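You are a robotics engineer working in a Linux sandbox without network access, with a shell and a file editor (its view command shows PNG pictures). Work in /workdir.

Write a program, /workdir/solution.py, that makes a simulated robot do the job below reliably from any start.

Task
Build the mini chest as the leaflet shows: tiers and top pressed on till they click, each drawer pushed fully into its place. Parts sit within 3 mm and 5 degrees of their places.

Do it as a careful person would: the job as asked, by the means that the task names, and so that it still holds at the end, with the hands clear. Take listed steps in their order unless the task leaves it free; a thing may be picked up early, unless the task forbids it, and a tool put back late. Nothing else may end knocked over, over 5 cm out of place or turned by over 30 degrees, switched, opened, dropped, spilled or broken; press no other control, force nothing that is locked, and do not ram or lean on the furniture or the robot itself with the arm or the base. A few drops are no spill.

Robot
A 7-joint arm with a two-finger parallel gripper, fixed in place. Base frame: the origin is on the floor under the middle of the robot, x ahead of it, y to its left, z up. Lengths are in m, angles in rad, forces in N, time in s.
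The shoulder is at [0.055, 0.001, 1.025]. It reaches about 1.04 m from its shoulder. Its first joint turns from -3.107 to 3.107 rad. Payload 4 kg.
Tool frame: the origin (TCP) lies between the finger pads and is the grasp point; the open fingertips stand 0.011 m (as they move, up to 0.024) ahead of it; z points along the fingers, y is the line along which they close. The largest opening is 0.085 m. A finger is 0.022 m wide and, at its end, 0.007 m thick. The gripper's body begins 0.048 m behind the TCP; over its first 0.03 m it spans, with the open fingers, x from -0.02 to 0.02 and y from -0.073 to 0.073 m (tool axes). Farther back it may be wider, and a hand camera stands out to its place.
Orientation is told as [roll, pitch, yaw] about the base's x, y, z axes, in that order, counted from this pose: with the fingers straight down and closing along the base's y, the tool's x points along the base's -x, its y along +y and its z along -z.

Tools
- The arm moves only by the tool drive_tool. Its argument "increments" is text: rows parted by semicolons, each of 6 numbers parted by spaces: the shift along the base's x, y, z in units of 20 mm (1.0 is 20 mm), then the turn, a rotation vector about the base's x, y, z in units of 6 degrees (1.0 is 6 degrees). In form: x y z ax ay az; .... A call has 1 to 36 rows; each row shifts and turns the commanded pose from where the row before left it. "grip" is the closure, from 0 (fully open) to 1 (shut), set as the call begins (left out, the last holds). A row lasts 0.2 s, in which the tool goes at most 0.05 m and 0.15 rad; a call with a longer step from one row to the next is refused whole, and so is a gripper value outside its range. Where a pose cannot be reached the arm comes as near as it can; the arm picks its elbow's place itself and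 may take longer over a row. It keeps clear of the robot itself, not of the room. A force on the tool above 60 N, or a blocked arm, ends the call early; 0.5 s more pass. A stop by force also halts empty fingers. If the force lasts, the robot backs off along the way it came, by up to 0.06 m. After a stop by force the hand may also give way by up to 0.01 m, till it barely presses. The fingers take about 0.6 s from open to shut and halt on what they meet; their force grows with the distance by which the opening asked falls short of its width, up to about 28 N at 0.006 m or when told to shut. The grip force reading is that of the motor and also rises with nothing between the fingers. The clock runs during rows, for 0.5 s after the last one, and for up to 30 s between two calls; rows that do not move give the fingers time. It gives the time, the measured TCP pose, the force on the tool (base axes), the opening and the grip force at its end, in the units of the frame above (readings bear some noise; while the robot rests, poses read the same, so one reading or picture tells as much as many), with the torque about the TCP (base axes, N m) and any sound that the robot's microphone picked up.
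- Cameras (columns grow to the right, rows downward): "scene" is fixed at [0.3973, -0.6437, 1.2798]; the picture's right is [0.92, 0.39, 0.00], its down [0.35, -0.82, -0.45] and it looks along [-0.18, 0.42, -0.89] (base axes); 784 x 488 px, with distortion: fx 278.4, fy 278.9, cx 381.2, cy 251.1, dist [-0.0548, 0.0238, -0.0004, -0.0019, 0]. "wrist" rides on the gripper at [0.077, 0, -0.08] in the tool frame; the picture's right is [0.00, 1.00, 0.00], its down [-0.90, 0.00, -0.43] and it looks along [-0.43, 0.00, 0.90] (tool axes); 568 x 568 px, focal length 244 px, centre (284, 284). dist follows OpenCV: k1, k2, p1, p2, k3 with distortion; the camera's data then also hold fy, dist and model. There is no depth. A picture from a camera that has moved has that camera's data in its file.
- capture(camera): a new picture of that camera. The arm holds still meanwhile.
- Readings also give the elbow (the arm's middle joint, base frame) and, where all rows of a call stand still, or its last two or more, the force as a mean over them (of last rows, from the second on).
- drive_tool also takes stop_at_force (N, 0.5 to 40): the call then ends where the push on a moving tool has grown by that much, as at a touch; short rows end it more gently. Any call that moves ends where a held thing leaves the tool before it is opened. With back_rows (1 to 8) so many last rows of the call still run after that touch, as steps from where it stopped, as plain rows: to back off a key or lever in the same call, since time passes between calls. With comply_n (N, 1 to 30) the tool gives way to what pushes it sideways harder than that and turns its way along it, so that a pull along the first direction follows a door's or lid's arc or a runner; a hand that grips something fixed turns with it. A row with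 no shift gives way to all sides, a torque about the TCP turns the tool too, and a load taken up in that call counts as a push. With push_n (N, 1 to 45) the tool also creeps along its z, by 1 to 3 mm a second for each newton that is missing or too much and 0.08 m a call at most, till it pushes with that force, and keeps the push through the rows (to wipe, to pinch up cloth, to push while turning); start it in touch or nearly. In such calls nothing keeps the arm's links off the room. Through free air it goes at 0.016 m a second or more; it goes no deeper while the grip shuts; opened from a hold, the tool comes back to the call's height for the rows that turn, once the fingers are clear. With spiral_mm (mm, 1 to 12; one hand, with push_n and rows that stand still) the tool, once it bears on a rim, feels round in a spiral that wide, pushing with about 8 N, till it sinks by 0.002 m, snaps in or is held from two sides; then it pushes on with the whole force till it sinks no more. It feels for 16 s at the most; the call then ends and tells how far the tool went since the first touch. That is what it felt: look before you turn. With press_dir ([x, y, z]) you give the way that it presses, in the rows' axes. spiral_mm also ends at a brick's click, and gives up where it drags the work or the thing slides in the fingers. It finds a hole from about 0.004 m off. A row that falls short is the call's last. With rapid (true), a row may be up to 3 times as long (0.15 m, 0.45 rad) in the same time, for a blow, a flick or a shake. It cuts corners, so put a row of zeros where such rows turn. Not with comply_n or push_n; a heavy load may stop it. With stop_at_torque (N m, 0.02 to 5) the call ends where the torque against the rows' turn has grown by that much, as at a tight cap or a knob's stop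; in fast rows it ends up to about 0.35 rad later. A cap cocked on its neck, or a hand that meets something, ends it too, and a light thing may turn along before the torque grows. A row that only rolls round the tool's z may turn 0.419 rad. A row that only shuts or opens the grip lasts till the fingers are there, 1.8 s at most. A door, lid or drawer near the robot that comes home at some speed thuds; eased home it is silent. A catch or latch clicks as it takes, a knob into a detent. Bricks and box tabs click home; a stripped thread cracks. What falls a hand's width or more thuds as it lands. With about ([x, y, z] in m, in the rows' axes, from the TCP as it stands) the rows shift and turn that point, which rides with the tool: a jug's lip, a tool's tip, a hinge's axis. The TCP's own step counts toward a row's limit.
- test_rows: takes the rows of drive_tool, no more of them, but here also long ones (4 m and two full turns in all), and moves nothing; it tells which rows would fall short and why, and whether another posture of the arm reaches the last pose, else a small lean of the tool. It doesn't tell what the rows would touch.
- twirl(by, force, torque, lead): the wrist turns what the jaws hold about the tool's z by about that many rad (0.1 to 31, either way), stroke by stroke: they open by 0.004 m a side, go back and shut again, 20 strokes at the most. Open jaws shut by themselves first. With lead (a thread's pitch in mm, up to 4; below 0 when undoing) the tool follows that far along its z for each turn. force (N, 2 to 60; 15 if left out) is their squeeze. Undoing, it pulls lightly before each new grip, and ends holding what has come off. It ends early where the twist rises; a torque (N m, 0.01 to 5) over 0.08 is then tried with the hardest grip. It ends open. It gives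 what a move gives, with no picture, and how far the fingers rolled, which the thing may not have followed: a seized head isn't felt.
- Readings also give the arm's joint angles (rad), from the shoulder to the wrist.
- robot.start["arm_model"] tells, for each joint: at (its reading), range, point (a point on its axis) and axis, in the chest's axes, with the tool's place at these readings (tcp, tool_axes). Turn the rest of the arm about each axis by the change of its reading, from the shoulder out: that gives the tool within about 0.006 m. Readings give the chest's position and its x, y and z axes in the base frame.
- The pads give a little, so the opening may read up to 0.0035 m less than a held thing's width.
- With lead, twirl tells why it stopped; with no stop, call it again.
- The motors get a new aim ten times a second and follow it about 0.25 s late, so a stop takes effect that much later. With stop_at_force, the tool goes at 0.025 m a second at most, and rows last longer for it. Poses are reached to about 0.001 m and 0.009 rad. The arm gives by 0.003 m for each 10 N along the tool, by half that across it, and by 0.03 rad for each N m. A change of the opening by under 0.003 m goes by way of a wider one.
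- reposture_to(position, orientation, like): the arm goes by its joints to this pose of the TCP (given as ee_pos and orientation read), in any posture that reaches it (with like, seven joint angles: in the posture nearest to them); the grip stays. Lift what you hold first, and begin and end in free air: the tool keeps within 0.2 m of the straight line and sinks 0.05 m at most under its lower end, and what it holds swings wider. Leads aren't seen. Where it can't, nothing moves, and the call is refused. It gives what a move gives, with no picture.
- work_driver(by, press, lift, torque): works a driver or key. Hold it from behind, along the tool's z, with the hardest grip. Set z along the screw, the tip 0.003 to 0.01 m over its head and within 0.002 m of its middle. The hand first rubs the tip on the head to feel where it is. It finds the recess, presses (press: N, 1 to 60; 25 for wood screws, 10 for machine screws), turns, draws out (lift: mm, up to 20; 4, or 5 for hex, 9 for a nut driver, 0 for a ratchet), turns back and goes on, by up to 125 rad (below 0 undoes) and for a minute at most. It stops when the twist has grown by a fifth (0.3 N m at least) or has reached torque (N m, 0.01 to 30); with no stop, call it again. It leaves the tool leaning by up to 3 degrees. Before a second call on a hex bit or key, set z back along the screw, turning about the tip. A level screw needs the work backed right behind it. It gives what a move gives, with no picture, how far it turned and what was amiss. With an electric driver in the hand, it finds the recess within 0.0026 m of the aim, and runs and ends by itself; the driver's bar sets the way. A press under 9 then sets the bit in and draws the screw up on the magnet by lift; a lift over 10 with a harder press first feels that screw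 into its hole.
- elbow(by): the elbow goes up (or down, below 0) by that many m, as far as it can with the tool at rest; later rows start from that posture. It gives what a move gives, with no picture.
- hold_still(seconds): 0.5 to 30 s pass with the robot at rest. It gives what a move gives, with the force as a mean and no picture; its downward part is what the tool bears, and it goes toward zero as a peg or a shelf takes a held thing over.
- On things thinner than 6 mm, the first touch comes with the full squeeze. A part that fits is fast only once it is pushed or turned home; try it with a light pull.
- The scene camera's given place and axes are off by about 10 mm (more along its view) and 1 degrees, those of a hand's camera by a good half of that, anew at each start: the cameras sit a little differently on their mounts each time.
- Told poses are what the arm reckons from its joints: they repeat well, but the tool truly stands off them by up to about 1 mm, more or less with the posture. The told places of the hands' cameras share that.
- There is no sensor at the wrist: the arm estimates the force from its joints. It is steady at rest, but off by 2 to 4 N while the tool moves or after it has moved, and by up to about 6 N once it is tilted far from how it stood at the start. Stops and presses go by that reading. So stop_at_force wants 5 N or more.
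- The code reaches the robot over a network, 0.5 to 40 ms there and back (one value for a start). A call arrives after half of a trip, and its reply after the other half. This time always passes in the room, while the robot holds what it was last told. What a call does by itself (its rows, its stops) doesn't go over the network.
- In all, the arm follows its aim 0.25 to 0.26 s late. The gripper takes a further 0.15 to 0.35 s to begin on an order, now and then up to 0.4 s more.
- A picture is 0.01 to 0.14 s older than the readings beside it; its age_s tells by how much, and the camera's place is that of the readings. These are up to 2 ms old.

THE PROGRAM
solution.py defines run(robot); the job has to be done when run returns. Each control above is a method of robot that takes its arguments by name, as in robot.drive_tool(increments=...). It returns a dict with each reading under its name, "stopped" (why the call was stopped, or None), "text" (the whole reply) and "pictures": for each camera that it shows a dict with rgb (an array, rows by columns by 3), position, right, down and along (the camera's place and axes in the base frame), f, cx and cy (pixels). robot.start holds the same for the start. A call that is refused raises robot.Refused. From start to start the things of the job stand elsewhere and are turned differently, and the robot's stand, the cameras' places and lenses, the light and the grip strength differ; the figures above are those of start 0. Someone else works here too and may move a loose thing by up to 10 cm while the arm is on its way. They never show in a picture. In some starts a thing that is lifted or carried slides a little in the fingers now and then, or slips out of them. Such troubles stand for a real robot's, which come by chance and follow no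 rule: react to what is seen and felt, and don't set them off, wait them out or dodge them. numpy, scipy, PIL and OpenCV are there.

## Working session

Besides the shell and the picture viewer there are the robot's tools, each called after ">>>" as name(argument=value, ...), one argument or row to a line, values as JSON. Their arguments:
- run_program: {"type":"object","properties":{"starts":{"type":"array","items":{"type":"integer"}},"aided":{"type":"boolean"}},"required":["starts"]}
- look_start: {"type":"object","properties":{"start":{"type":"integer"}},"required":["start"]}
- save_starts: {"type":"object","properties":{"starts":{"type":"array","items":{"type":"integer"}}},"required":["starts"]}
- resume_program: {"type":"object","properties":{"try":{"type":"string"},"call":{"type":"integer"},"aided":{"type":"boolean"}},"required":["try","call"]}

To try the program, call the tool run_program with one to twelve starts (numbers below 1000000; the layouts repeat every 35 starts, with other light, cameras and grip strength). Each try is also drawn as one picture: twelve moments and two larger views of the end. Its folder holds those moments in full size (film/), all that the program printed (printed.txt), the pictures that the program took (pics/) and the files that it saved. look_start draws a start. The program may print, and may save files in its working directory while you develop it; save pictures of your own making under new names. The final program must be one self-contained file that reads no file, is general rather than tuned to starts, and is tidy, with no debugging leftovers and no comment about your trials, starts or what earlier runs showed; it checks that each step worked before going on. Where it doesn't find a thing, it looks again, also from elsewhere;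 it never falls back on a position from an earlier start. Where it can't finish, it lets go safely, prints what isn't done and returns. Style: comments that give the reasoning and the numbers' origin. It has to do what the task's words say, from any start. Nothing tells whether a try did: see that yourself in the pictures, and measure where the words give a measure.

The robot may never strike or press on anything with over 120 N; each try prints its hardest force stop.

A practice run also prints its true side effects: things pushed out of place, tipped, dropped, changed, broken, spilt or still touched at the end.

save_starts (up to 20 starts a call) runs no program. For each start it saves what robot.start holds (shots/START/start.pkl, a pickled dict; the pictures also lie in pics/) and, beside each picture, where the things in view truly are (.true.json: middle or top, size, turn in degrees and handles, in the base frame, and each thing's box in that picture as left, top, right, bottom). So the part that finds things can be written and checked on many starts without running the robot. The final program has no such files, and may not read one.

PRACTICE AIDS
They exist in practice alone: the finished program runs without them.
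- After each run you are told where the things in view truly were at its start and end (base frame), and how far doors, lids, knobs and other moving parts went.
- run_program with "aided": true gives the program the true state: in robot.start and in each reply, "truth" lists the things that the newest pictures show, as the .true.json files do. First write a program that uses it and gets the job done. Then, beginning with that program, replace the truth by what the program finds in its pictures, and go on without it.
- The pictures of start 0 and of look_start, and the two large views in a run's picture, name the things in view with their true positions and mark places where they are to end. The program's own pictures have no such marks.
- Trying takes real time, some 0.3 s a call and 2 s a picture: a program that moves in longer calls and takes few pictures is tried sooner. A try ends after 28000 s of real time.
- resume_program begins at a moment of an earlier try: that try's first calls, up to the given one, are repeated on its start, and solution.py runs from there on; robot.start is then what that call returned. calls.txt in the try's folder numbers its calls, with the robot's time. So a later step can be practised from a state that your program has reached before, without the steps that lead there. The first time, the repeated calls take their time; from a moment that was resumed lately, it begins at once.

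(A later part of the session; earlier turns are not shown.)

```bash
cd /workdir; cat src/b_vision.py
```

```text
# ---------------------------------------------------------------------------
# Seeing
# ---------------------------------------------------------------------------

def camera_pose(picture):
    axes = np.array([picture["right"], picture["down"], picture["along"]]).T
    return pose(Rotation.from_matrix(axes).as_matrix(), picture["position"])


def tints_of(rgb):
    """For each pixel (log R/G, log B/G), and the log of its brightest channel."""
    logs = np.log(cv2.GaussianBlur(rgb.astype(np.float32), (0, 0), 0.9) + 4)
    return logs[..., [0, 2]] - logs[..., [1]], logs.max(2)


def white_balance(rgb):
    """How far light and camera shift all tints: the shift that finds most of both board and wood."""
    tint, brightness = tints_of(rgb)
    sample = tint[brightness > np.log(55)]
    bins = np.arange(-0.25, 0.251, 0.01)
    board, wood = (cv2.GaussianBlur(np.histogram2d(*(sample - np.mean(TINTS[colour], 0)).T, bins)[0], (0, 0), 2)
                   for colour in ("board", "wood"))
    return bins[np.array(np.unravel_index((board * np.sqrt(wood)).argmax(), board.shape))] + 0.005


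def colour_shares(rgb, balance):
    """For each pixel, how surely it has each of COLOURS."""
    tint, brightness = tints_of(rgb)
    # Highlights clip towards pure white under any light, so the balance fades out in them.
    tint -= np.clip((np.log(260) - brightness[..., None]) / 0.25, 0, 1) * balance.astype(np.float32)
    shares = []
    for start, end in np.array(list(TINTS.values()), np.float32):
        line = end - start
        part = np.clip((tint - start) @ line / (line @ line), 0, 1)
        miss = tint - start - part[..., None] * line
        # Tints scatter by about 0.05, the deeper ones more: little light is left in a channel.
        width = 0.05 + 0.07 * part * np.linalg.norm(line)
        shares.append(np.exp(-0.5 * (miss[..., 0] ** 2 + miss[..., 1] ** 2) / width ** 2))
    shares = np.stack(shares, -1)
    return shares / (shares.sum(-1, keepdims=True) + 0.002)


class View:
    """A picture with its camera's pose; for the hand camera, also what the hand hides."""

    def __init__(self, picture, camera, tool=None, gap=None, balance=None):
        self.picture, self.tool, self.gap = picture, tool, gap
        self.balance = white_balance(picture["rgb"]) if balance is None else balance
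        self.image = cv2.GaussianBlur(picture["rgb"].astype(np.float32), (0, 0), 0.6)
        self.shares = colour_shares(picture["rgb"], self.balance)
        self.focus = np.array([picture["f"], picture.get("fy", picture["f"])])
        # The given centre counts from the picture's corner, not from the first pixel's middle.
        self.centre = np.array([picture["cx"], picture["cy"]]) - 0.5
        self.place(camera)

    def place(self, camera):
        self.camera = camera
        self.covered = np.zeros(self.image.shape[:2], np.uint8)
        if self.tool is None:
            return
        finger = finger_boxes(self.gap)
        links = np.r_[corners(finger[2]), corners(boxes((-20, 20, 4, 70, -76, -62))[0])]
        pieces = [corners(finger[0]), corners(finger[1]), links]
        pieces += [piece * (1, -1, 1) for piece in pieces]
        pieces.append(corners(boxes((-19, 19, -36, 36, -80, -55))[0]))
        for piece in pieces:
            hull = cv2.convexHull(self.pixels(apply(self.tool, piece)).round().astype(np.int32))
            cv2.fillConvexPoly(self.covered, hull, 1)
        self.covered = cv2.dilate(self.covered, np.ones((7, 7)))

    def pixels(self, points):
        """Lens distortion is left out: only the scene camera has it, and that only aims the hand."""
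        local = apply(inverse(self.camera), points)
        return local[:, :2] / np.maximum(local[:, 2:], 5 * MM) * self.focus + self.centre

    def shows(self, pixels):
        rows, columns = self.covered.shape
        inside = ((pixels > 3) & (pixels < (columns - 4, rows - 4))).all(1)
        u, v = pixels[inside].round().astype(int).T
        inside[inside] = self.covered[v, u] == 0
        return inside

    def share(self, pixels, tints):
        rows, columns = self.covered.shape
        u = np.clip(pixels[..., 0].round().astype(int), 0, columns - 1)
        v = np.clip(pixels[..., 1].round().astype(int), 0, rows - 1)
        return self.shares[v, u, tints]

    def allows(self, pixels, tints):
        """Like share, but more lenient: glare and blur make any colour look like wood or white."""
        pale = self.share(pixels, COLOURS.index("wood")) + self.share(pixels, COLOURS.index("white"))
        coloured = np.asarray(tints) > COLOURS.index("white")
        return self.share(pixels, tints) + 0.6 * coloured * pale

    def plan(self, colour, grid, height):
        """The colour's share at the points of a level grid (x, y) at this height."""
        flat = grid.reshape(-1, 2)
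        pixels = self.pixels(np.c_[flat, np.full(len(flat), height)])
        return (self.share(pixels, COLOURS.index(colour)) * self.shows(pixels)).reshape(grid.shape[:2])


def cast(solid, eye, rays):
    """Where each ray first meets a box: in ray lengths (or inf), the box, the face's axis."""
    rays = np.where(np.abs(rays) < 1e-9, 1e-9, rays)[:, None]
    low, high = (solid[:, 0] - eye) / rays, (solid[:, 1] - eye) / rays
    near = np.minimum(low, high)
    enter, leave = near.max(2), np.maximum(low, high).min(2)
    enter[(enter >= leave) | (leave < 0)] = np.inf
    rows, box = np.arange(len(rays)), enter.argmin(1)
    return enter[rows, box], box, near[rows, box].argmax(1)


class Edges:
    """A shape's edges as one view should show them, and the picture's edges near each.

    For every visible point of the shape, `found` holds the offsets in pixels, along
    `normals`, of the best few edges, and `merit` how well each agrees with the model.
    """

    def __init__(self, view, shape, T, others, reach):
        to_camera = inverse(view.camera) @ T
        eye = inverse(to_camera)[:3, 3]
        facing = cast(shape.solid, eye, shape.points - eye)[0] > 0.997
        points, along = shape.points[facing], shape.along[facing]
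        world = apply(T, points)
        pixels = view.pixels(world)
        seen = view.shows(pixels)
        for solid, place in others:
            back = inverse(place)
            there = apply(back, view.camera[:3, 3])
            seen &= cast(solid, there, apply(back, world) - there)[0] > 0.98
        self.visible = seen.sum() / max(len(seen), 1)
        self.points, self.pixels = points[seen], pixels[seen]
        tangents = view.pixels(apply(T, self.points + 1e-4 * along[seen])) - self.pixels
        tangents /= np.linalg.norm(tangents, axis=1, keepdims=True) + 1e-12
        self.normals = tangents[:, ::-1] * (-1, 1)

        # How far each edge moves along its normal for a small shift or turn of the shape.
        local = apply(to_camera, self.points)
        slope = self.normals * view.focus / local[:, 2:]
        slope = np.c_[slope, -(slope * local[:, :2]).sum(1) / local[:, 2]] @ to_camera[:3, :3]
        self.jacobian = np.c_[slope, np.cross(self.points, slope)]

        self.found, self.merit = np.zeros((2, len(self.points), 4))
        if len(self.points):
            sides = [self._side(view, shape, T, eye, to_camera, step) for step in (-1.2, 1.2)]
            self._search(view, tangents, sides, reach)

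    def _side(self, view, shape, T, eye, to_camera, step):
        """What the model has beside each edge: its colour (-1 for nothing), and if it faces up."""
        plane = (self.pixels + step * self.normals - view.centre) / view.focus
        rays = np.c_[plane, np.ones(len(plane))] @ to_camera[:3, :3]
        distance, box, axis = cast(shape.solid, eye, rays)
        hit = np.isfinite(distance)
        return np.where(hit, shape.tints[box], -1), hit & (np.abs(T[2, axis]) > 0.8)

    def _search(self, view, tangents, sides, reach):
        steps = np.arange(-reach - 1, reach + 1.01, 0.5)
        line = self.pixels[:, None] + steps[:, None] * self.normals[:, None]
        profile = sum(cv2.remap(view.image, (line + k * tangents[:, None]).astype(np.float32), None,
                                cv2.INTER_CUBIC, borderMode=cv2.BORDER_REPLICATE) for k in (-1.5, 0, 1.5)) / 3
        change = profile[:, 2:] - profile[:, :-2]
        size = np.linalg.norm(change, axis=2)
        before, here, after = size[:, :-2], size[:, 1:-1], size[:, 2:]
        place = steps[2:-2] + 0.25 * (before - after) / np.minimum(before - 2 * here + after, -1e-6)
        # Grain makes steps of about 2 grey levels; from 6 on an edge is real.
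        merit = here ** 2 / (here ** 2 + 6 ** 2) * ((here > before) & (here >= after))
        (tint_a, up_a), (tint_b, up_b) = sides
        own = np.maximum(tint_a, tint_b)
        for tint, step in ((tint_a, -1.5), (tint_b, 1.5)):
            beside = line[:, 2:-2] + step * self.normals[:, None]
            merit *= np.where(tint[:, None] < 0, 1 - 0.5 * view.share(beside, own[:, None]),
                              0.25 + 0.75 * view.allows(beside, tint[:, None]))
        # Light comes from above: within one colour, a rim is brighter than the wall beside it.
        expected = (up_b.astype(int) - up_a) * (tint_a == tint_b)
        merit *= np.where(change[:, 1:-1].sum(2) * expected[:, None] < 0, 0.4, 1)
        best = np.argsort(-merit, axis=1)[:, :4]
        self.merit = np.take_along_axis(merit, best, 1)
        self.found = np.where(self.merit > 0, np.take_along_axis(place, best, 1), 0)

    def nearest(self, width):
        """For each point the offset of the edge that suits it best, and that edge's weight."""
        weight = self.merit * np.exp(-0.5 * (self.found / width) ** 2)
        rows, best = np.arange(len(weight)), weight.argmax(1)
        return self.found[rows, best], weight[rows, best]


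Fit = namedtuple("Fit", "pose quality visible")
# Quality is the edges' mean merit. A true fit has 0.65 to 0.9 (the dull plinth from 0.45),
# a chance fit about 0.3, and one that lies half on the true thing up to 0.6.
GOOD_FIT, SURE_FIT = 0.42, 0.62


def rough_fit(edges, start, scatter):
    """The small motion that lays most edges on edges of the picture (cross-entropy search).

    Walls are a few pixels thick, so plain descent would catch on a neighbouring edge.
    """
    rng = np.random.default_rng(0)
    keep = rng.permutation(len(edges.points))[:220]
    jacobian, found, merit = edges.jacobian[keep], edges.found[keep], edges.merit[keep]
    bins = np.arange(-40, 40.1, 0.5)
    mean, covariance = np.zeros(6), np.diag(scatter ** 2)
    for _ in range(8):
        trials = rng.multivariate_normal(mean, covariance, 900, check_valid="ignore")
        moves = trials @ jacobian.T
        width = np.clip(0.4 * moves.std(0).mean(), 0.7, 3)
        table = (merit[..., None] * np.exp(-0.5 * ((bins - found[..., None]) / width) ** 2)).max(1)
        index = np.clip(((moves - bins[0]) * 2).round().astype(int), 0, len(bins) - 1)
        score = table[np.arange(len(keep)), index].mean(1) - 0.004 * (((start + trials) / scatter) ** 2).sum(1)
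        elite = trials[np.argsort(-score)[:45]]
        mean, covariance = elite.mean(0), 1.5 * np.cov(elite.T)
    return mean


def fit(view, shape, guess, scatter, others=(), rounds=2):
    """The shape's pose near `guess`, which may be off by about `scatter` (one sigma)."""
    T = guess
    for _ in range(rounds):
        edges = Edges(view, shape, T, others, 3)
        if len(edges.points) < 20:
            return Fit(guess, 0.0, 0.0)
        reach = np.clip(2 * np.linalg.norm(edges.jacobian * scatter, axis=1).mean(), 4, 36)
        T = T @ nudge(rough_fit(Edges(view, shape, T, others, int(reach)), offset(guess, T), scatter))
    for width in (1.5, 1.0, 0.7, 0.7):
        edges = Edges(view, shape, T, others, 3)
        if len(edges.points) < 20:
            return Fit(guess, 0.0, 0.0)
        found, weight = edges.nearest(width)
        # Neighbouring points err together, so each counts as good to a whole pixel only.
        weighted = edges.jacobian.T * weight
        T = T @ nudge(np.linalg.solve(weighted @ edges.jacobian + np.diag(scatter ** -2.0),
                                      weighted @ found - offset(guess, T) / scatter ** 2))
    return Fit(T, edges.nearest(1.0)[1].mean(), edges.visible)


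def level_grid(middle, half, cell):
    steps = np.arange(-half, half, cell)
    return np.stack(np.meshgrid(steps, steps), -1) + middle[:2]


def footprints(view, shape, colour, height, most):
    """Upright poses at this height where the colour fills the shape's outline, best first."""
    cell = 3 * MM
    grid = level_grid(view.camera[:3, 3], min(0.48, 1.6 * (view.camera[2, 3] - height)), cell)
    # A point is under the part only if both it and the point above it look like the part.
    tall = shape.points[:, 2].max()
    under = np.minimum(view.plan(colour, grid, height + 3 * MM), view.plan(colour, grid, height + tall - 3 * MM))
    under = under.astype(np.float32)
    if under.sum() * cell ** 2 < 0.001:
        return []
    half = shape.bounds[1, :2]
    around = level_grid(np.full(2, cell / 2), 32.5 * cell, cell)
    yaws, scores = np.arange(0, 180, 10) * DEG, []
    for yaw in yaws:
        beyond = (np.abs(around @ turn("z", yaw)[:2, :2]) - half).max(2)
        inside, ring = beyond < 0, (beyond > 2 * MM) & (beyond < 10 * MM)
        scores.append(cv2.filter2D(under, -1, (inside / inside.sum() - 0.7 * ring / ring.sum()).astype(np.float32)))
    score, which = np.max(scores, 0), np.argmax(scores, 0)
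    poses = []
    while len(poses) < most and score.max() > 0.25:
        at = np.unravel_index(score.argmax(), score.shape)
        poses.append(shift(*grid[at], height) @ turn("z", yaws[which[at]]))
        score[np.linalg.norm(grid - grid[at], axis=2) < 1.3 * half.min()] = 0
    return poses


ANY_TURNS = Rotation.random(5000, random_state=0).as_matrix()  # some 10 degrees apart


def silhouettes(view, shape, colour, known, most):
    """For each patch of the colour, poses any way up in which the shape has that patch's outline.

    An outline is told by how far it extends in each of 24 directions. `known` are the
    corners of things that explain a patch already.
    """
    ways = np.array([np.cos(np.arange(0, 360, 15) * DEG), np.sin(np.arange(0, 360, 15) * DEG)])
    middle = shape.bounds.mean(0)
    tips = np.concatenate([corners(box) for box in shape.solid])
    tips = (tips[ConvexHull(tips).vertices] - middle) @ ANY_TURNS.transpose(0, 2, 1)
    mask = ((view.shares[..., COLOURS.index(colour)] > 0.4) & (view.covered == 0)).astype(np.uint8)
    for thing in known:
        cv2.fillConvexPoly(mask, cv2.convexHull(view.pixels(thing).round().astype(np.int32)), 0)
    mask = cv2.morphologyEx(mask, cv2.MORPH_OPEN, np.ones((5, 5)))
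    for contour in cv2.findContours(mask, cv2.RETR_EXTERNAL, cv2.CHAIN_APPROX_SIMPLE)[0]:
        if cv2.contourArea(contour) < 400:  # a drawer's end from 0.45 m
            continue
        seen = ((contour[:, 0] - view.centre) / view.focus @ ways).max(0)
        ray, depth = np.tile([0.0, 0.0, 1.0], (len(tips), 1)), np.full((len(tips), 1), 0.4)
        for _ in range(5):
            local = tips + (ray * depth)[:, None]
            extent = (local[..., :2] / local[..., 2:] @ ways).max(1)
            ray[:, :2] += 2 * (seen - extent) @ ways.T / len(seen)
            depth = np.clip(depth * extent.mean(1, keepdims=True) / seen.mean(), 0.1, 1)
        order, poses = np.argsort((seen - extent).std(1)), []
        while len(poses) < most:
            best = order[0]
            poses.append(view.camera @ pose(ANY_TURNS[best], ray[best] * depth[best]) @ shift(*-middle))
            # The trace of one turn against another is 1 + 2 cos(the angle between them).
            order = order[(ANY_TURNS[order] * ANY_TURNS[best]).sum((1, 2)) < 1 + 2 * np.cos(20 * DEG)]
        yield poses


def filling(view, shape, T, others):
    """How much of what the shape covers at this pose has its colour."""
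    around = view.pixels(apply(T, corners(shape.bounds)))
    low, high = np.clip([around.min(0), around.max(0)], 0, view.covered.shape[::-1])
    pixels = np.stack(np.meshgrid(*np.linspace(low, high, 40).T), -1).reshape(-1, 2)
    pixels = pixels[view.shows(pixels)]
    rays = np.c_[(pixels - view.centre) / view.focus, np.ones(len(pixels))]

    def depth(solid, place):
        back = inverse(place) @ view.camera
        return cast(solid, back[:3, 3], rays @ back[:3, :3].T)[0]

    covers = depth(shape.solid, T) < np.min([np.full(len(rays), np.inf), *[depth(*other) for other in others]], 0)
    return view.allows(pixels[covers], shape.tints[0]).sum() / max(covers.sum(), 1)


def right_way_round(view, shape, found, others):
    """The fit or its half turn: a tier tells its front by its rail, a drawer by its knob."""
    def support(T):
        # An edge that is not there still finds a merit of about 0.35 by chance.
        return (Edges(view, shape, T, others, 3).nearest(1.0)[1] - 0.35).sum() / len(shape.points)

    turned = fit(view, shape, found.pose @ HALF_TURN, spread(2, 2, 1, 0.5, 0.5, 1), others, rounds=1)
    # A knob that shows is worth 0.01 or more; with less, the view cannot tell.
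    return turned if support(turned.pose) > support(found.pose) + 0.005 else found


def plinth_in(view, guesses):
    """The best fit of the plinth in its jig. Its front is the long side towards the robot."""
    fits = [fit(view, PLINTH.joined(JIG), guess, spread(7, 7, 10, 1.2, 1.2, 4)) for guess in guesses]
    best = max(fits, key=lambda found: found.quality * found.visible, default=Fit(np.eye(4), 0.0, 0.0))
    return best if best.pose[:2, 1] @ best.pose[:2, 3] > 0 else best._replace(pose=best.pose @ HALF_TURN)


def calibrate(views, poses, mount, plinth):
    """The camera's mount and the plinth's pose that explain all views of it together.

    `poses` are the plinth's poses as fitted in each view alone. Also gives the median
    miss in pixels.
    """
    for width in (1.0, 1.0, 0.7):
        marks = []
        for view, seen_at in zip(views, poses):
            edges = Edges(view, PLINTH, seen_at, [(JIG.solid, seen_at)], 3)
            found, weight = edges.nearest(width)
            marks.append((view, edges.points, edges.pixels + found[:, None] * edges.normals,
                          edges.normals, np.sqrt(weight)))

        def misses(x):
            result = []
            for view, points, pixels, normals, weight in marks:
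                local = apply(inverse(view.tool @ mount @ nudge(x[:6])) @ plinth @ nudge(x[6:]), points)
                model = local[:, :2] / local[:, 2:] * view.focus + view.centre
                result.append(((model - pixels) * normals).sum(1) * weight)
            return np.concatenate(result)

        # The board is level, which leaves the plinth its place and its heading.
        def level(x):
            return np.r_[x[:9], 0, 0, x[9]]

        result = least_squares(lambda x: misses(level(x)), np.zeros(10), loss="soft_l1", f_scale=0.3, x_scale=1e-3)
        mount, plinth = mount @ nudge(result.x[:6]), plinth @ nudge(level(result.x)[6:])
        for view in views:
            view.place(view.tool @ mount)
        poses = [plinth] * len(views)
    return mount, plinth, np.median(np.abs(result.fun))
```

```bash
cd /workdir; cat src/c_arm.py src/d_bench.py
```

```text
# ---------------------------------------------------------------------------
# Moving
# ---------------------------------------------------------------------------

# From the robot's arm model: the wrist lies 0.31 m behind the TCP, and the elbow's
# limits keep it between 0.244 and 0.735 m from the shoulder.
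SHOULDER = np.array([0.055, 0.001, 1.025])
WRIST_BACK, NEAREST, FARTHEST = 0.31, 0.25, 0.72
MOST_ROWS = 36


def wrist_of(tool):
    return tool[:3, 3] - WRIST_BACK * tool[:3, 2] - SHOULDER


def in_reach(tool):
    return NEAREST <= np.linalg.norm(wrist_of(tool)) <= FARTHEST


def within_reach(tool):
    """The pose, drawn in or out on its level as far as the arm needs."""
    wrist = wrist_of(tool)
    level = np.linalg.norm(wrist[:2])
    least, most = np.sqrt(np.maximum(np.array([NEAREST, FARTHEST]) ** 2 - wrist[2] ** 2, 0.2 ** 2))
    return shift(*wrist[:2] * (np.clip(level, least, most) / level - 1)) @ tool


def heading_of(tool):
    """Where the side opposite the camera points; the same as the yaw for a part."""
    return np.arctan2(-tool[0, 1], tool[1, 1])


def bearing_of(tool):
    return np.arctan2(*wrist_of(tool)[1::-1])


def twist_of(tool):
    """About the last joint's angle: zero with the camera on the side away from the robot."""
    return wrap(heading_of(tool) - bearing_of(tool) - np.pi)


def rows_along(start, path, step, turn_step):
    rows = []
    for goal in path:
        move = goal[:3, 3] - start[:3, 3]
        spin = Rotation.from_matrix(goal[:3, :3] @ start[:3, :3].T).as_rotvec()
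        count = max(1, int(np.ceil(max(np.linalg.norm(move) / step, np.linalg.norm(spin) / turn_step))))
        rows += [" ".join(f"{v:.5f}" for v in np.r_[move / (20 * MM), spin / (6 * DEG)] / count)] * count
        start = goal
    return rows


class Arm:
    def __init__(self, robot):
        self.robot, self.reading = robot, robot.start
        self.aim = self.tool  # where the rows sent so far are reckoned to hold the tool
        self.mount = inverse(self.tool) @ camera_pose(robot.start["pictures"]["wrist"])
        self.balance = None  # the camera's white balance, once a view of the board has given it
        self.snaps = self.pops = 0  # how often a joint was heard to click home, and to let go

    @property
    def tool(self):
        return shift(*self.reading["ee_pos"]) @ turn("xyz", self.reading["orientation"]) @ FINGERS_DOWN

    @property
    def gap(self):
        return self.reading["finger_gap"]

    def _listen(self, reply):
        heard = str(reply.get("heard", ""))
        self.snaps += heard.count("snap")
        self.pops += heard.count("pop")
        return reply

    def view(self):
        picture = self._listen(self.robot.capture(camera="wrist"))["pictures"]["wrist"]
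        return View(picture, self.tool @ self.mount, self.tool, self.gap, self.balance)

    def move(self, *path, opening=None, step=40 * MM, rest=1, **options):
        """Goes through the poses, then rests for some rows. Returns why it stopped, or None."""
        path = [*path, *[path[-1]] * rest]
        rows = rows_along(self.aim, path, step, 8 * DEG)
        if opening is not None:
            options["grip"] = float(np.clip(1 - opening / MAX_GAP, 0, 1))
        for first in range(0, len(rows), MOST_ROWS):
            increments = ";".join(rows[first:first + MOST_ROWS])
            self.reading = self._listen(self.robot.drive_tool(increments=increments, **options))
            if self.reading["stopped"]:
                break
        # A small miss is partly sag, which lasts, and partly the motors' steps of a tenth
        # of a degree, which do not. So the next move makes up for half of it only.
        small = not self.reading["stopped"] and self.miss(path[-1]) < 2.5 * MM
        self.aim = path[-1] @ nudge(0.5 * offset(path[-1], self.tool)) if small else self.tool
        return self.reading["stopped"]

    def miss(self, goal):
        return np.linalg.norm(goal[:3, 3] - self.tool[:3, 3])

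    def set_fingers(self, opening):
        # Up to 0.75 s pass before the fingers start, and a whole stroke takes 0.6 s.
        self.move(self.aim, opening=opening, rest=3)

    def press(self, depth):
        """Aims this much lower for a moment; the arm's give makes 1.6 N or more of each millimetre.

        Under a load the hand also strains away from the robot, with a quarter of that load.
        Some 5 N sideways at its top pry the chest's joints open, so the press leans inwards.
        """
        start, bearing = self.aim, bearing_of(self.aim)
        low = shift(-0.15 * depth * np.cos(bearing), -0.15 * depth * np.sin(bearing), -depth) @ start
        self.move(low, low, low, start, step=2 * MM)

    @property
    def contorted(self):
        """Whether the elbow has swung far aside or the wrist has flipped, as happens close to the robot."""
        _, _, upper_arm, _, forearm, _, _ = self.reading["joint angles"]
        return max(abs(upper_arm), abs(forearm)) > 60 * DEG

    def reposture(self, goal):
        """Goes there by the joints, ending with the elbow up and the wrist in the arm's plane."""
        orientation = Rotation.from_matrix((goal @ FINGERS_DOWN)[:3, :3]).as_euler("xyz")
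        like = [float(bearing_of(goal)), 0.3, 0, 1.5, 0, 1.35, float(twist_of(goal))]
        try:
            self.reading = self._listen(self.robot.reposture_to(position=goal[:3, 3].tolist(),
                                                                orientation=orientation.tolist(), like=like))
        except self.robot.Refused:
            return False
        self.aim = self.tool
        return True

    def turns_to(self, goal):
        """The changes of heading that end at this pose's, the easiest for the last joint first.

        That joint ends at 175 degrees either way; a swing of the elbow adds some 35 more.
        """
        *_, forearm, wrist, last = self.reading["joint angles"]
        now = twist_of(self.tool)
        now += 2 * np.pi * np.round((last + forearm * np.cos(wrist) - now) / (2 * np.pi))
        twists = [t for t in twist_of(goal) + 2 * np.pi * np.arange(-1, 2) if abs(t) < 215 * DEG]
        twists.sort(key=lambda t: abs(t) + 0.1 * abs(t - now))
        return [t - now + bearing_of(goal) - bearing_of(self.tool) for t in twists]

    def can_follow(self, path, then=()):
        stride = int(np.ceil(len(path) / (MOST_ROWS - 2 - len(then))))
        rows = rows_along(self.aim, [*path[::stride], path[-1], *then], np.inf, np.inf)
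        return "would fall short" not in self._listen(self.robot.test_rows(increments=";".join(rows)))


def arc(start, goal):
    """Points between two poses that lead around the robot, not over it."""
    ends = [(np.hypot(x, y), np.arctan2(y, x), z) for x, y, z in (start[:3, 3] - SHOULDER, goal[:3, 3] - SHOULDER)]
    return [SHOULDER + (radius * np.cos(bearing), radius * np.sin(bearing), z)
            for radius, bearing, z in np.linspace(*ends, 10)[1:-1]]


def sweep(start, goal, turn_by, via=()):
    """Poses from start to goal, a row apart, with the heading changing by `turn_by`."""
    line = np.array([start[:3, 3], *via, goal[:3, 3]])
    run = np.r_[0, np.cumsum(np.linalg.norm(np.diff(line[:, :2], axis=0), axis=1) + 1e-9)]
    level = turn("z", -heading_of(start)) @ pose(start[:3, :3])
    tilt = offset(level, turn("z", -heading_of(goal)) @ pose(goal[:3, :3]))
    count = int(np.ceil(max(run[-1] / (35 * MM), (abs(turn_by) + np.linalg.norm(tilt)) / (7.5 * DEG))))
    return [shift(*(np.interp(s * run[-1], run, axis) for axis in line.T))
            @ turn("z", heading_of(start) + s * turn_by) @ level @ nudge(s * tilt)
            for s in np.linspace(0, 1, count + 1)]


# ---------------------------------------------------------------------------
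# What is where, and where there is room
# ---------------------------------------------------------------------------

# Around the jig that it carries: the board, the table 9 mm below, and the leaflet, which
# stands behind the board and leans back by 27 degrees.
BOARD, TABLE = boxes((-380, 380, -220, 100, -9, 0), (-900, 900, -900, 900, -99, -9))
LEAFLET_FOOT = shift(0, 100 * MM, -9 * MM) @ turn("x", -27 * DEG)
LEAFLET_BOX = boxes((-240, 240, 0, 200, -50, 310))[0]
LANES = boxes((-84, 84, -168, -45, 0, 200))[0]  # what the hand needs in front of the chest

ROUGH = spread(5, 5, 5, 5, 5, 6)       # a pose from an outline
TUMBLED = spread(6, 6, 6, 9, 9, 9)     # the same, where any side may be up
CLOSE = spread(3, 3, 3, 3, 3, 3)       # a pose from an earlier fit
FLAT = spread(2, 2, 0.4, 0.2, 0.2, 2)  # a thing that stands on the board


def clearance(points, obstacles):
    """A lower bound of the distance from the points to some (pose, box); below zero inside."""
    least = np.inf
    for T, box in obstacles:
        local = apply(inverse(T), points)
        least = min(least, np.maximum(box[0] - local, local - box[1]).max(1).min())
    return least


def level_at(T, height):
    return shift(T[0, 3], T[1, 3], height) @ turn("z", heading_of(T))


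class Bench:
    """The chest as far as it is built, and the parts that are still loose."""

    def __init__(self, plinth):
        self.jig = self.chest = plinth
        self.level = plinth[2, 3]
        self.built, self.height = PLINTH, PLINTH_HEIGHT
        self.drawers = []       # (part, its place in the chest)
        self.demand = SURE_FIT  # the quality from which a loose part counts as seen
        self.loose = [Part("tier", row[0]) for row in LEAFLET] + [Part("top", "white")]
        self.loose += [Part("drawer", colour) for row in LEAFLET for colour in row[1:]]

    def placed(self, but=None):
        return [part for part in self.loose if part.sure and part is not but]

    def ground(self):
        return [(self.jig, BOARD), (self.jig, TABLE)]

    def tall(self):
        return [(self.jig @ LEAFLET_FOOT, LEAFLET_BOX), (self.chest, self.built.bounds)]

    def fixtures(self):
        """The leaflet, the jig, and the chest with its pegs and knobs."""
        top = self.built.bounds[1, 2] / MM
        chest = boxes((-68, 68, -45, 45, 0, min(top, self.height / MM)), *pegs(top - 6))
        knob = boxes((-7, 7, 0, 11, -7, 7))[0] + KNOB
        return [(self.jig @ LEAFLET_FOOT, LEAFLET_BOX), (self.jig, JIG.bounds), *[(self.chest, box) for box in chest],
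                *[(self.chest @ home, knob) for _, home in self.drawers]]

    def things(self, but=None):
        return self.fixtures() + [(part.pose, part.shape.bounds) for part in self.placed(but)]

    def hiders(self, but=None):
        return [(self.built.bounds[None], self.chest),
                *[(part.shape.bounds[None], part.pose) for part in self.placed(but)]]

    # -- keeping track of the loose parts --

    def update(self, view, wanted=None):
        """Measures anew the known parts that show well, then looks for those that are unknown or gone."""
        for part in self.placed():
            ray = part.pose[:3, 3] - view.camera[:3, 3]
            steep = -ray[2] > 0.6 * np.linalg.norm(ray)
            if part is wanted or steep and Edges(view, part.shape, part.pose, self.hiders(part), 3).visible > 0.45:
                self._confirm(view, part)
        for part in self.loose:
            if not part.sure:
                self._search(view, part)

    def _measure(self, view, part, guess, scatter):
        others = self.hiders(part)
        found = fit(view, part.shape, guess, scatter, others)
        # One view is weak along its ray, so a part counts as flat on the board unless it shows otherwise.
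        ray = found.pose[:3, 3] - view.camera[:3, 3]
        dropped = shift(*ray * (self.level - found.pose[2, 3]) / ray[2]) @ found.pose
        flat = fit(view, part.shape, level_at(dropped, self.level), FLAT, others, rounds=1)
        found = flat if flat.quality > found.quality - 0.03 else found
        if part.kind != "top":
            found = right_way_round(view, part.shape, found, others)
        # A fit that has caught on the wrong wall hangs partly over something else.
        return found._replace(quality=found.quality * min(1, filling(view, part.shape, found.pose, others) / 0.85) ** 2)

    def _note(self, view, part, found):
        sharpness = found.visible / np.linalg.norm(found.pose[:3, 3] - view.camera[:3, 3])
        if not part.sure or sharpness > 0.8 * part.sharpness:
            part.pose, part.sharpness, part.seen_in = found.pose, sharpness, view
        part.sure = True

    def _confirm(self, view, part):
        found = self._measure(view, part, part.pose, CLOSE)
        if found.quality < self.demand + 0.08:
            found = max(found, self._measure(view, part, part.pose, 1.6 * ROUGH), key=lambda found: found.quality)
        if found.quality > self.demand:
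            self._note(view, part, found)
        else:
            part.sure = False

    def _search(self, view, part):
        self._adopt(view, part, footprints(view, part.shape, part.colour, self.level, 6))
        if part.fallen and not part.sure:
            # It may lie any way up, and on anything.
            known = [apply(other.pose, corners(other.shape.bounds)) for other in self.placed()
                     if other.colour == part.colour]
            for guesses in silhouettes(view, part.shape, part.colour, known, 40):
                fits = [fit(view, part.shape, guess, TUMBLED, self.hiders(part))
                        for guess in guesses if self._possible(part, guess, 30 * MM)]
                self._adopt(view, part, [found.pose for found in sorted(fits, key=lambda found: -found.quality)[:3]])

    def _adopt(self, view, part, guesses):
        fits = [self._measure(view, part, guess, ROUGH) for guess in guesses if self._possible(part, guess)]
        fits = [found for found in fits
                if found.quality > self.demand + 0.08 * (found.visible < 0.8) and found.visible > 0.45
                and self._possible(part, found.pose)]
        if fits:
            self._note(view, part, max(fits, key=lambda found: found.quality))
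            # Half of the white top looks much like a white drawer.
            for other in self.placed(part):
                other.sure = self._possible(other, other.pose)

    def _possible(self, part, T, slack=10 * MM):
        """Whether this part can be there: resting on something, and not inside what is at least as large."""
        core = apply(T, np.array([[0, 0, 8 * MM]]))
        x, y, _ = apply(inverse(self.jig), core)[0]
        larger = [(other.pose, other.shape.bounds) for other in self.placed(part)
                  if other.kind != "drawer" or part.kind == "drawer"]
        if not (abs(x) < 0.6 and -0.26 < y < 0.3 and clearance(core, larger + self.tall()) > 0):
            return False
        beneath = [(other.pose, other.shape.bounds) for other in self.loose if other is not part and other.pose is not None]
        sunk = apply(raised(T, -slack), part.shape.skin)
        return sunk[:, 2].min() > self.level + BOARD[0, 2] - 2 * slack \
            and clearance(sunk, self.ground() + self.fixtures() + beneath) < 0

    # -- ways for the hand --

    def route(self, start, goal, turn_by, body, loaded):
        """Up, across and down. `body` is the hand with its load, as points in tool axes.

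        A load goes low and around the chest, so that it has no long fall if it slips.
        """
        tops = [apply(part.pose, corners(part.shape.bounds))[:, 2].max() for part in self.placed()]
        floor = max([self.level + 30 * MM, *tops]) + 15 * MM
        vias = [()]
        if loaded:
            for end in (start, goal):
                x, _, z = apply(inverse(self.jig), end[:3, 3])
                vias.append([apply(self.jig, np.array([x, -0.135, z]))])
        ways = []
        for via in vias:
            poses = sweep(start, goal, turn_by, via)
            if loaded:
                poses = [raised(T, min(start[2, 3], goal[2, 3]) - T[2, 3]) for T in poses]
            heights = np.array([self._free_height(T, body, floor) for T in poses])
            # The arm cuts corners, so it rises a row early and sinks a row late.
            heights = np.max([np.r_[heights[0], heights[:-1]], heights, np.r_[heights[1:], heights[-1]]], 0)
            way = [within_reach(raised(T, height - T[2, 3])) for T, height in zip(poses, heights)]
            ways.append((heights.max() + heights.mean() + 0.002 * len(way), way))
        way = min(ways, key=lambda entry: entry[0])[1]
        return [way[0], *way, way[-1], goal]

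    def _free_height(self, tool, body, floor):
        tool = raised(tool, max(0, floor - apply(tool, body)[:, 2].min()))
        while tool[2, 3] < self.level + 0.4 and clearance(apply(within_reach(tool), body), self.tall()) < 11 * MM:
            tool = raised(tool, 10 * MM)
        return tool[2, 3]

    def spots(self, part, shunned=()):
        """Free places on the board for this part, near and roomy ones first."""
        outline = skin(part.shape.bounds[None] * (1, 1, 0) + (0, 0, 5 * MM), 12 * MM)
        things = [*self.things(part), *shunned]
        spots = []
        for x, y, yaw in itertools.product(np.arange(-0.33, 0.34, 0.03), np.arange(-0.17, 0.06, 0.022),
                                           np.arange(0, 360, 30) * DEG):
            local = shift(x, y) @ turn("z", yaw)
            edge = apply(local, outline)[:, :2]
            if (edge > BOARD[0, :2]).all() and (edge < BOARD[1, :2]).all():
                spot = self.jig @ local
                room = clearance(apply(spot, outline), things)
                if room > 5 * MM:
                    way = np.linalg.norm((spot - part.pose)[:2, 3])
                    spots.append((way + 0.03 * abs(wrap(heading_of(spot) - heading_of(part.pose)))
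                                  - 8 * min(room, 25 * MM), spot))
        return [spot for _, spot in sorted(spots, key=lambda entry: entry[0])]


# ---------------------------------------------------------------------------
# Grips
# ---------------------------------------------------------------------------

class Grip:
    """The tool's pose in a part's frame. With a `final` grip the part can be built in."""

    def __init__(self, tip, heading, lean, width, final):
        self.width, self.opening = width * MM, (width + 13) * MM
        self.pose = shift(*np.array(tip) * MM) @ pointing(heading * DEG, lean * DEG) @ shift(z=-tip_ahead(self.width))
        self.lean, self.final = lean * DEG, final
        self.failures = 0

    @property
    def skin(self):
        return hand_skin(self.opening)


def grips_for(kind):
    """Fingers astride a wall or around a drawer, leaning along it, and as deep as they go.

    A strong lean serves to reach far out, and to turn a fallen part upright.
    """
    walls = [(np.eye(4), box) for box in shape_of(kind, "white").solid]
    height, floor = {"tier": (40, 3), "top": (18, 4), "drawer": (30, 3)}[kind]
    if kind == "drawer":
        holds = [(0, y, 90, 54, False) for y in (-25, 0, 25)] + [(x, 0, 90, 3, False) for x in (-25.5, 25.5)]
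        holds += [(x, 41, 0, 3, False) for x in (-10, 0, 10)]
    else:
        # Only from the divider does a press bear on all four pegs.
        holds = [(0, 2, 90, 5, True)] + [(x, 0, 90, 10, False) for x in (-63, 63)]
        holds += [(x, y, 0, 4, False) for x in (-30, 30) for y in ((43,) if kind == "tier" else (43, -43))]
    grips = []
    for (x, y, heading, width, final), lean, side in itertools.product(holds, range(-60, 61, 5), (0, 180)):
        # The fingertip's lower corner stays clear of the floor, and 9 mm or more below the rim.
        corner = 11 * abs(np.sin(lean * DEG))
        for z in np.arange(max(floor + 3.5 + corner, height - 26), height - 9 + corner):
            grip = Grip((x, y, z), heading + side, lean, width, final and abs(lean) <= 35)
            if clearance(apply(grip.pose, grip.skin), walls) > 3.4 * MM:
                grips.append(grip)
                break
    if kind == "drawer":
        # Held by its front, a drawer goes 50 mm into its bay. The lower the bay, the more the hand
        # has to lean to clear the chest; the nearer the chest, the less the arm lets it.
        grips += [Grip((0, y, 8 + 0.14 * lean), 90, lean, 54, True)
                  for y in (-25, -30) for lean in np.arange(10, 31, 2.5)]
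    return grips
```

```bash
cd /workdir; sed -n 1,330p src/e_job.py
```

```text
# ---------------------------------------------------------------------------
# The job
# ---------------------------------------------------------------------------

HOVER = 55 * MM      # above a grip: the fingertips clear the parts, and the camera sees them well
STAGING = 15 * MM    # between a drawer and the chest's face while it is lined up
INSERTION = 50 * MM  # more than half a drawer, so that it stays when let go
TOUCH = 9            # N; the force reading drifts by up to 4 N while the arm moves
PUSH_LEAN = 30 * DEG  # keeps the hand's body off the chest while the fingertips are at its face
JOINTS = len(LEAFLET) + 1


def backed_off(tool, distance):
    return within_reach(tool @ shift(z=-distance))


def looking_at(point, heading, lean, distance, aside=0.0):
    """The tool pose that has the point in the middle of what the fingers leave of the picture."""
    return within_reach(shift(*point) @ pointing(heading, lean) @ shift(-77 * MM, aside, 80 * MM - distance))


def drawn_out(home, gap):
    """A drawer's pose in line with its bay, its back `gap` before the face, midway between floor and rail."""
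    return shift(home[0, 3], -HALF_DEPTH - gap - DRAWER_HALF, home[2, 3] + 1 * MM)


class Builder:
    def __init__(self, robot):
        self.robot, self.arm = robot, Arm(robot)
        self.bench = None
        self.chance = np.random.default_rng(0)  # lets a second attempt differ from the first
        self.grips = {kind: grips_for(kind) for kind in ("tier", "top", "drawer")}
        self.held = self.grip = self.in_hand = None  # the part, the grip, the part's pose in tool axes

    # -- moving about --

    def way_to(self, goal, then=()):
        """A route to the goal from which the poses `then` are in reach too, or None."""
        body = hand_skin(MAX_GAP)
        if self.held:
            body = np.r_[self.grip.skin, apply(self.in_hand, self.held.shape.skin)]
        for turn_by in self.arm.turns_to(goal):
            if self.bench:
                way = self.bench.route(self.arm.tool, goal, turn_by, body, bool(self.held))
            else:
                way = [within_reach(T) for T in sweep(self.arm.tool, goal, turn_by, arc(self.arm.tool, goal))]
            if self.arm.can_follow(way, then):
                return way
        return None

    def travel(self, goal, then=(), opening=None):
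        way = self.way_to(goal, then)
        if way is None:
            raise Trouble("the arm finds no way there")
        self.go(*way, opening=opening, rest=2)

    def go(self, *path, **options):
        """A move on which nothing should be met."""
        stopped = self.move(*path, **options)
        if stopped or self.arm.miss(path[-1]) > 8 * MM:
            raise Trouble(f"a move fell short ({stopped})")

    def move(self, *path, **options):
        stopped = self.arm.move(*path, **options)
        self.check_hold()
        return stopped

    def check_hold(self):
        # The pads give by up to 3.5 mm; shut on nothing, the fingers read zero.
        if self.held and self.arm.gap < max(self.grip.width - 6 * MM, 0.8 * MM):
            part, self.held = self.held, None
            part.pose, part.fallen = level_at(self.arm.tool @ self.in_hand, self.bench.level), True
            raise Trouble(f"the {part} slipped out of the fingers")

    def straighten(self):
        """Rows cannot undo a contorted posture. The joints can, high up and in front of the board.

        With the fingers leaning outwards the wrist is nearly straight, so it flips with little swing.
        """
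        free = shift(*SHOULDER[:2], self.bench.level + 0.35) @ turn("z", bearing_of(self.bench.jig)) @ shift(0.43)
        tool = self.arm.tool
        self.arm.move(within_reach(raised(tool, free[2, 3] - tool[2, 3])), rest=0)
        for lean in np.array([30, 40, 35, 50]) * DEG:
            outwards = free @ turn("y", -lean)
            self.arm.move(outwards @ pointing(np.pi + twist_of(tool)))
            if self.arm.miss(free) < 0.05 and self.arm.reposture(outwards @ pointing(np.pi)):
                return

    def look(self, wanted=None):
        view = self.arm.view()
        self.bench.update(view, wanted)
        return view

    # -- finding things --

    def board_places(self):
        """Where to look for the plinth: the board as the scene camera sees it, then all around."""
        picture = self.robot.start["pictures"]["scene"]
        grid = level_grid(SHOULDER, 1.0, 0.01)
        blue = View(picture, camera_pose(picture)).plan("board", grid, TABLE_HEIGHT)
        blue *= np.abs(np.linalg.norm(grid - SHOULDER[:2], axis=2) - 0.6) < 0.3
        blue = cv2.GaussianBlur(blue.astype(np.float32), (0, 0), 14)
        x, y = grid[np.unravel_index(blue.argmax(), blue.shape)] - SHOULDER[:2]
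        for bearing in np.arctan2(y, x) + np.array([0, 25, -25, 55, -55, 85, -85]) * DEG:
            yield bearing, np.r_[SHOULDER[:2] + 0.57 * np.array([np.cos(bearing), np.sin(bearing)]), TABLE_HEIGHT]

    def find_plinth(self):
        for bearing, point in self.board_places():
            try:
                self.travel(looking_at(point, bearing + np.pi, 0, 0.4), opening=MAX_GAP)
            except Trouble:
                continue
            view = self.arm.view()
            found = plinth_in(view, [guess for height in TABLE_HEIGHT + np.array([0, -0.03, 0.03])
                                     for guess in footprints(view, PLINTH, "white", height, 5)])
            if found.quality > GOOD_FIT and found.visible > 0.8:
                return view, level_at(found.pose, found.pose[2, 3])
        raise Trouble("the plinth is nowhere to be seen")

    def calibrate(self):
        """The camera is up to a centimetre off its told place; five views of the plinth tell where it is.

        They differ in heading, lean, distance and place in the picture, as otherwise an
        error of the mount could pass for one of the plinth.
        """
        self.bench = self.arm.balance = None
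        first, plinth = self.find_plinth()
        self.bench, self.arm.balance = Bench(plinth), first.balance
        if self.arm.contorted:
            self.straighten()
        views = [first]
        for heading, lean, distance, aside in ((-70, 0, 0.19, 0.11), (0, -25, 0.22, 0),
                                               (70, 0, 0.19, -0.11), (150, 25, 0.2, 0)):
            heading = bearing_of(plinth) + np.pi + (heading + self.chance.uniform(-10, 10)) * DEG
            self.travel(looking_at(plinth[:3, 3], heading, lean * DEG, distance, aside))
            views.append(self.arm.view())
        fits = [plinth_in(view, [plinth, *footprints(view, PLINTH, "white", plinth[2, 3], 3)]) for view in views]
        if min(found.quality for found in fits) < GOOD_FIT - 0.1:
            raise Trouble("the plinth does not show well enough to calibrate the camera")
        poses = [found.pose for found in fits]
        mount, plinth, miss = calibrate(views, poses, self.arm.mount, plinth)
        if miss > 0.5:
            raise Trouble("the views of the plinth do not agree")
        self.arm.mount, self.bench = mount, Bench(plinth)
        for view in views:
            self.bench.update(view)

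    def look_down(self, x, y, height, heading=0.0):
        """A look at a point of the board, if the arm gets there."""
        jig = self.bench.jig
        goal = looking_at(apply(jig, np.array([x, y, 0])), heading_of(jig) - np.pi / 2 + heading, 0, height)
        way = self.way_to(goal)
        if way:
            self.go(*way, opening=MAX_GAP, rest=2)
            self.look()

    def survey(self):
        """Looks until all loose parts are known: where each was last, along the board, then from aside."""
        for part in self.bench.loose:
            if not part.sure and part.pose is not None:
                self.look_down(*apply(inverse(self.bench.jig), part.pose[:3, 3])[:2], 0.3)
        looks = [(x, -0.04, 0.33, np.pi / 2) for x in (0.32, 0.1, -0.14, -0.36)]
        looks += [(x, y, 0.27) for y, side in ((0.07, 1), (-0.15, -1)) for x in side * np.linspace(-0.4, 0.4, 4)]
        while not all(part.sure for part in self.bench.loose):
            if not looks:
                # In poor light even a true fit may fall short; or the part has been knocked over.
                for part in self.bench.loose:
                    part.fallen |= not part.sure
                self.bench.demand = max(self.bench.demand - 0.05, GOOD_FIT + 0.05)
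                return
            self.look_down(*looks.pop(0))

    # -- taking and putting down --

    def ranked(self, part, T, grips):
        """Those of the grips that reach the part at pose T and leave room, as (cost, grip), best first."""
        things, ranks = self.bench.things(part), []
        for grip in grips:
            tool = T @ grip.pose
            if in_reach(tool) and tool[2, 2] < -np.cos(65 * DEG):
                hand = apply(tool, grip.skin)
                room = clearance(hand, things)
                if room > 3 * MM and clearance(hand, self.bench.ground()) > MM:
                    stretch = max(0, np.linalg.norm(wrist_of(tool)) - 0.675)
                    strain = max(0, abs(twist_of(tool)) - 150 * DEG)
                    lean = max(abs(grip.lean), np.arccos(min(-tool[2, 2], 1)))
                    ranks.append((lean + 10 * stretch + strain + 50 * max(0, 10 * MM - room)
                                  + 0.3 * (not grip.final) + 0.5 * grip.failures, grip))
        return sorted(ranks, key=lambda entry: entry[0])

    def choices(self, parts, grips):
        ranks = [(cost, part, grip) for part in parts if part.sure
                 for cost, grip in self.ranked(part, part.pose, grips)]
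        return [(part, grip) for _, part, grip in sorted(ranks, key=lambda entry: entry[0])]

    def approach(self, part, grip):
        tool = part.pose @ grip.pose
        return self.way_to(within_reach(raised(tool, HOVER)), [tool])

    def take(self, part, grip, way):
        """Follows the way to above the part, measures it from there and grips it."""
        self.go(*way, opening=MAX_GAP, rest=2)
        expected, part.sharpness = part.pose, 0.0
        if self.look(part) is not part.seen_in or not part.sure:
            part.sure = False
            raise Trouble(f"the {part} is not where it was")
        if part.kind == "top" and expected[:3, 0] @ part.pose[:3, 0] < 0:
            part.pose = part.pose @ HALF_TURN
        moved = offset(expected, part.pose)
        if np.linalg.norm(moved[:3]) > 15 * MM or np.linalg.norm(moved[3:]) > 12 * DEG \
                or not self.ranked(part, part.pose, [grip]):
            raise Trouble(f"the {part} lies otherwise than it seemed")
        tool = part.pose @ grip.pose
        ready = backed_off(tool, 45 * MM)
        self.go(ready, opening=grip.opening, rest=3)
        self.move(tool, stop_at_force=TOUCH)
        if self.arm.miss(tool) > 4 * MM:
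            grip.failures += 1
            self.arm.move(ready)
            raise Trouble(f"the fingers met something on the way to the {part}")
        self.arm.set_fingers(0)
        if not max(grip.width - 5 * MM, 0.8 * MM) < self.arm.gap < grip.width + 3 * MM:
            grip.failures += 1
            self.arm.set_fingers(grip.opening)
            self.arm.move(ready)
            raise Trouble(f"the fingers did not close on the {part}")
        self.held, self.grip, self.in_hand = part, grip, inverse(self.arm.tool) @ part.pose
        part.sure = False

    def carrying(self, T):
        """The tool pose that has the held part at T."""
        return T @ inverse(self.in_hand)

    def measure_held(self, view):
        """A small slide in the fingers is allowed for; after a large one the part has to be taken anew."""
        fits = [fit(view, self.held.shape, view.tool @ self.in_hand, scatter) for scatter in (CLOSE, TUMBLED)]
        found = max(fits, key=lambda found: found.quality)
        slide = offset(view.tool, found.pose @ self.grip.pose)
        if found.quality < GOOD_FIT or np.linalg.norm(slide[:3]) > 9 * MM or np.linalg.norm(slide[3:]) > 6 * DEG:
            raise Trouble(f"the {self.held} does not sit in the fingers as it was taken")
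        self.in_hand = inverse(view.tool) @ found.pose

    def let_go(self):
        part, self.held = self.held, None
        self.arm.set_fingers(self.grip.opening)
        return part

    def put_down(self, spots):
        """Sets the held part down on the first spot that the arm gets to; failing that, right below."""
        for spot in spots:
            tool = spot @ self.grip.pose
            way = self.way_to(within_reach(raised(tool, 45 * MM)), [tool])
            if way:
                self.go(*way, rest=2)
                break
        else:
            tool = raised(self.arm.tool, self.bench.level - (self.arm.tool @ inverse(self.grip.pose))[2, 3])
        # A part that has swung in the fingers touches early, and a second push settles it.
        for _ in range(2):
            if self.arm.miss(tool) > 3 * MM:
                self.move(raised(tool, -0.5 * MM), stop_at_force=6)
        part = self.let_go()
        part.pose, part.sure, part.sharpness = tool @ inverse(self.grip.pose), True, 0.0
        self.go(backed_off(self.arm.tool, 45 * MM))

    def spots_for(self, part, spots, *grip_sets, most_twist=np.pi):
        """A few of the spots, well apart, at which a grip of each set reaches the part."""
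        def reached(spot, grips):
            return any(self.ranked(part, spot, [grip]) for grip in grips if abs(twist_of(spot @ grip.pose)) <= most_twist)

        chosen = []
        for spot in spots:
            apart = all(np.linalg.norm(offset(other, spot) * (1, 1, 0, 0, 0, 0.08)) > 0.1 for other in chosen)
            if apart and all(reached(spot, grips) for grips in grip_sets):
                chosen.append(spot)
                if len(chosen) == 4:
                    break
        return chosen

    def relocate(self, parts, finals):
        """Moves one of the parts to a place where one of the grips `finals` can take it."""
        shunned = [(self.bench.jig, LANES)] * (parts[0].kind == "drawer")
        free = {part: self.bench.spots(part, shunned) for part in parts if part.sure}
        for part, grip in self.choices(parts, self.grips[parts[0].kind])[:25]:
            spots = self.spots_for(part, free[part], [grip], finals, most_twist=165 * DEG)
            way = spots and self.approach(part, grip)
            if way:
                self.take(part, grip, way)
                self.put_down(spots)
                return
        for part in parts:
            part.sure = False
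        raise Trouble(f"no grip reaches the {parts[0]}")

    def final_grips(self, kind, places):
        """The grips that can hold such a part at all the poses `places` at the chest."""
        fixtures = self.bench.ground() + self.bench.fixtures()
        rooms = {grip: min(clearance(apply(T @ grip.pose, grip.skin), fixtures) for T in places)
                 for grip in self.grips[kind] if grip.final and all(in_reach(T @ grip.pose) for T in places)}
        least = 4 * MM if max(rooms.values(), default=0) > 4 * MM else 1.5 * MM
        return [grip for grip, room in rooms.items() if room > least]

    def fetch(self, parts, places):
        """Takes one of these like parts with a grip that also serves at the poses `places`."""
        finals = self.final_grips(parts[0].kind, places)
        for _ in range(3):
            if not any(part.sure for part in parts):
                raise Trouble(f"no {parts[0]} is to be seen")
            for part, grip in self.choices(parts, finals):
                if grip not in finals:
                    continue
                if not self.way_to(places[0] @ grip.pose, [T @ grip.pose for T in places[1:]]):
                    finals.remove(grip)
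                    continue
                way = self.approach(part, grip)
                if way:
                    return self.take(part, grip, way)
            if not finals:
                break
            self.relocate(parts, finals)
        raise Trouble(f"the {parts[0]} cannot be taken so that it can be built in")

    # -- tiers and top --

    def before_chest(self, view):
        """What hides some of the chest in this view."""
        others = [(part.shape.solid, self.bench.chest @ home) for part, home in self.bench.drawers]
        others += [(JIG.solid, self.bench.jig), *self.bench.hiders()[1:]]
        if self.held:
            others.append((self.held.shape.solid, view.tool @ self.in_hand))
```

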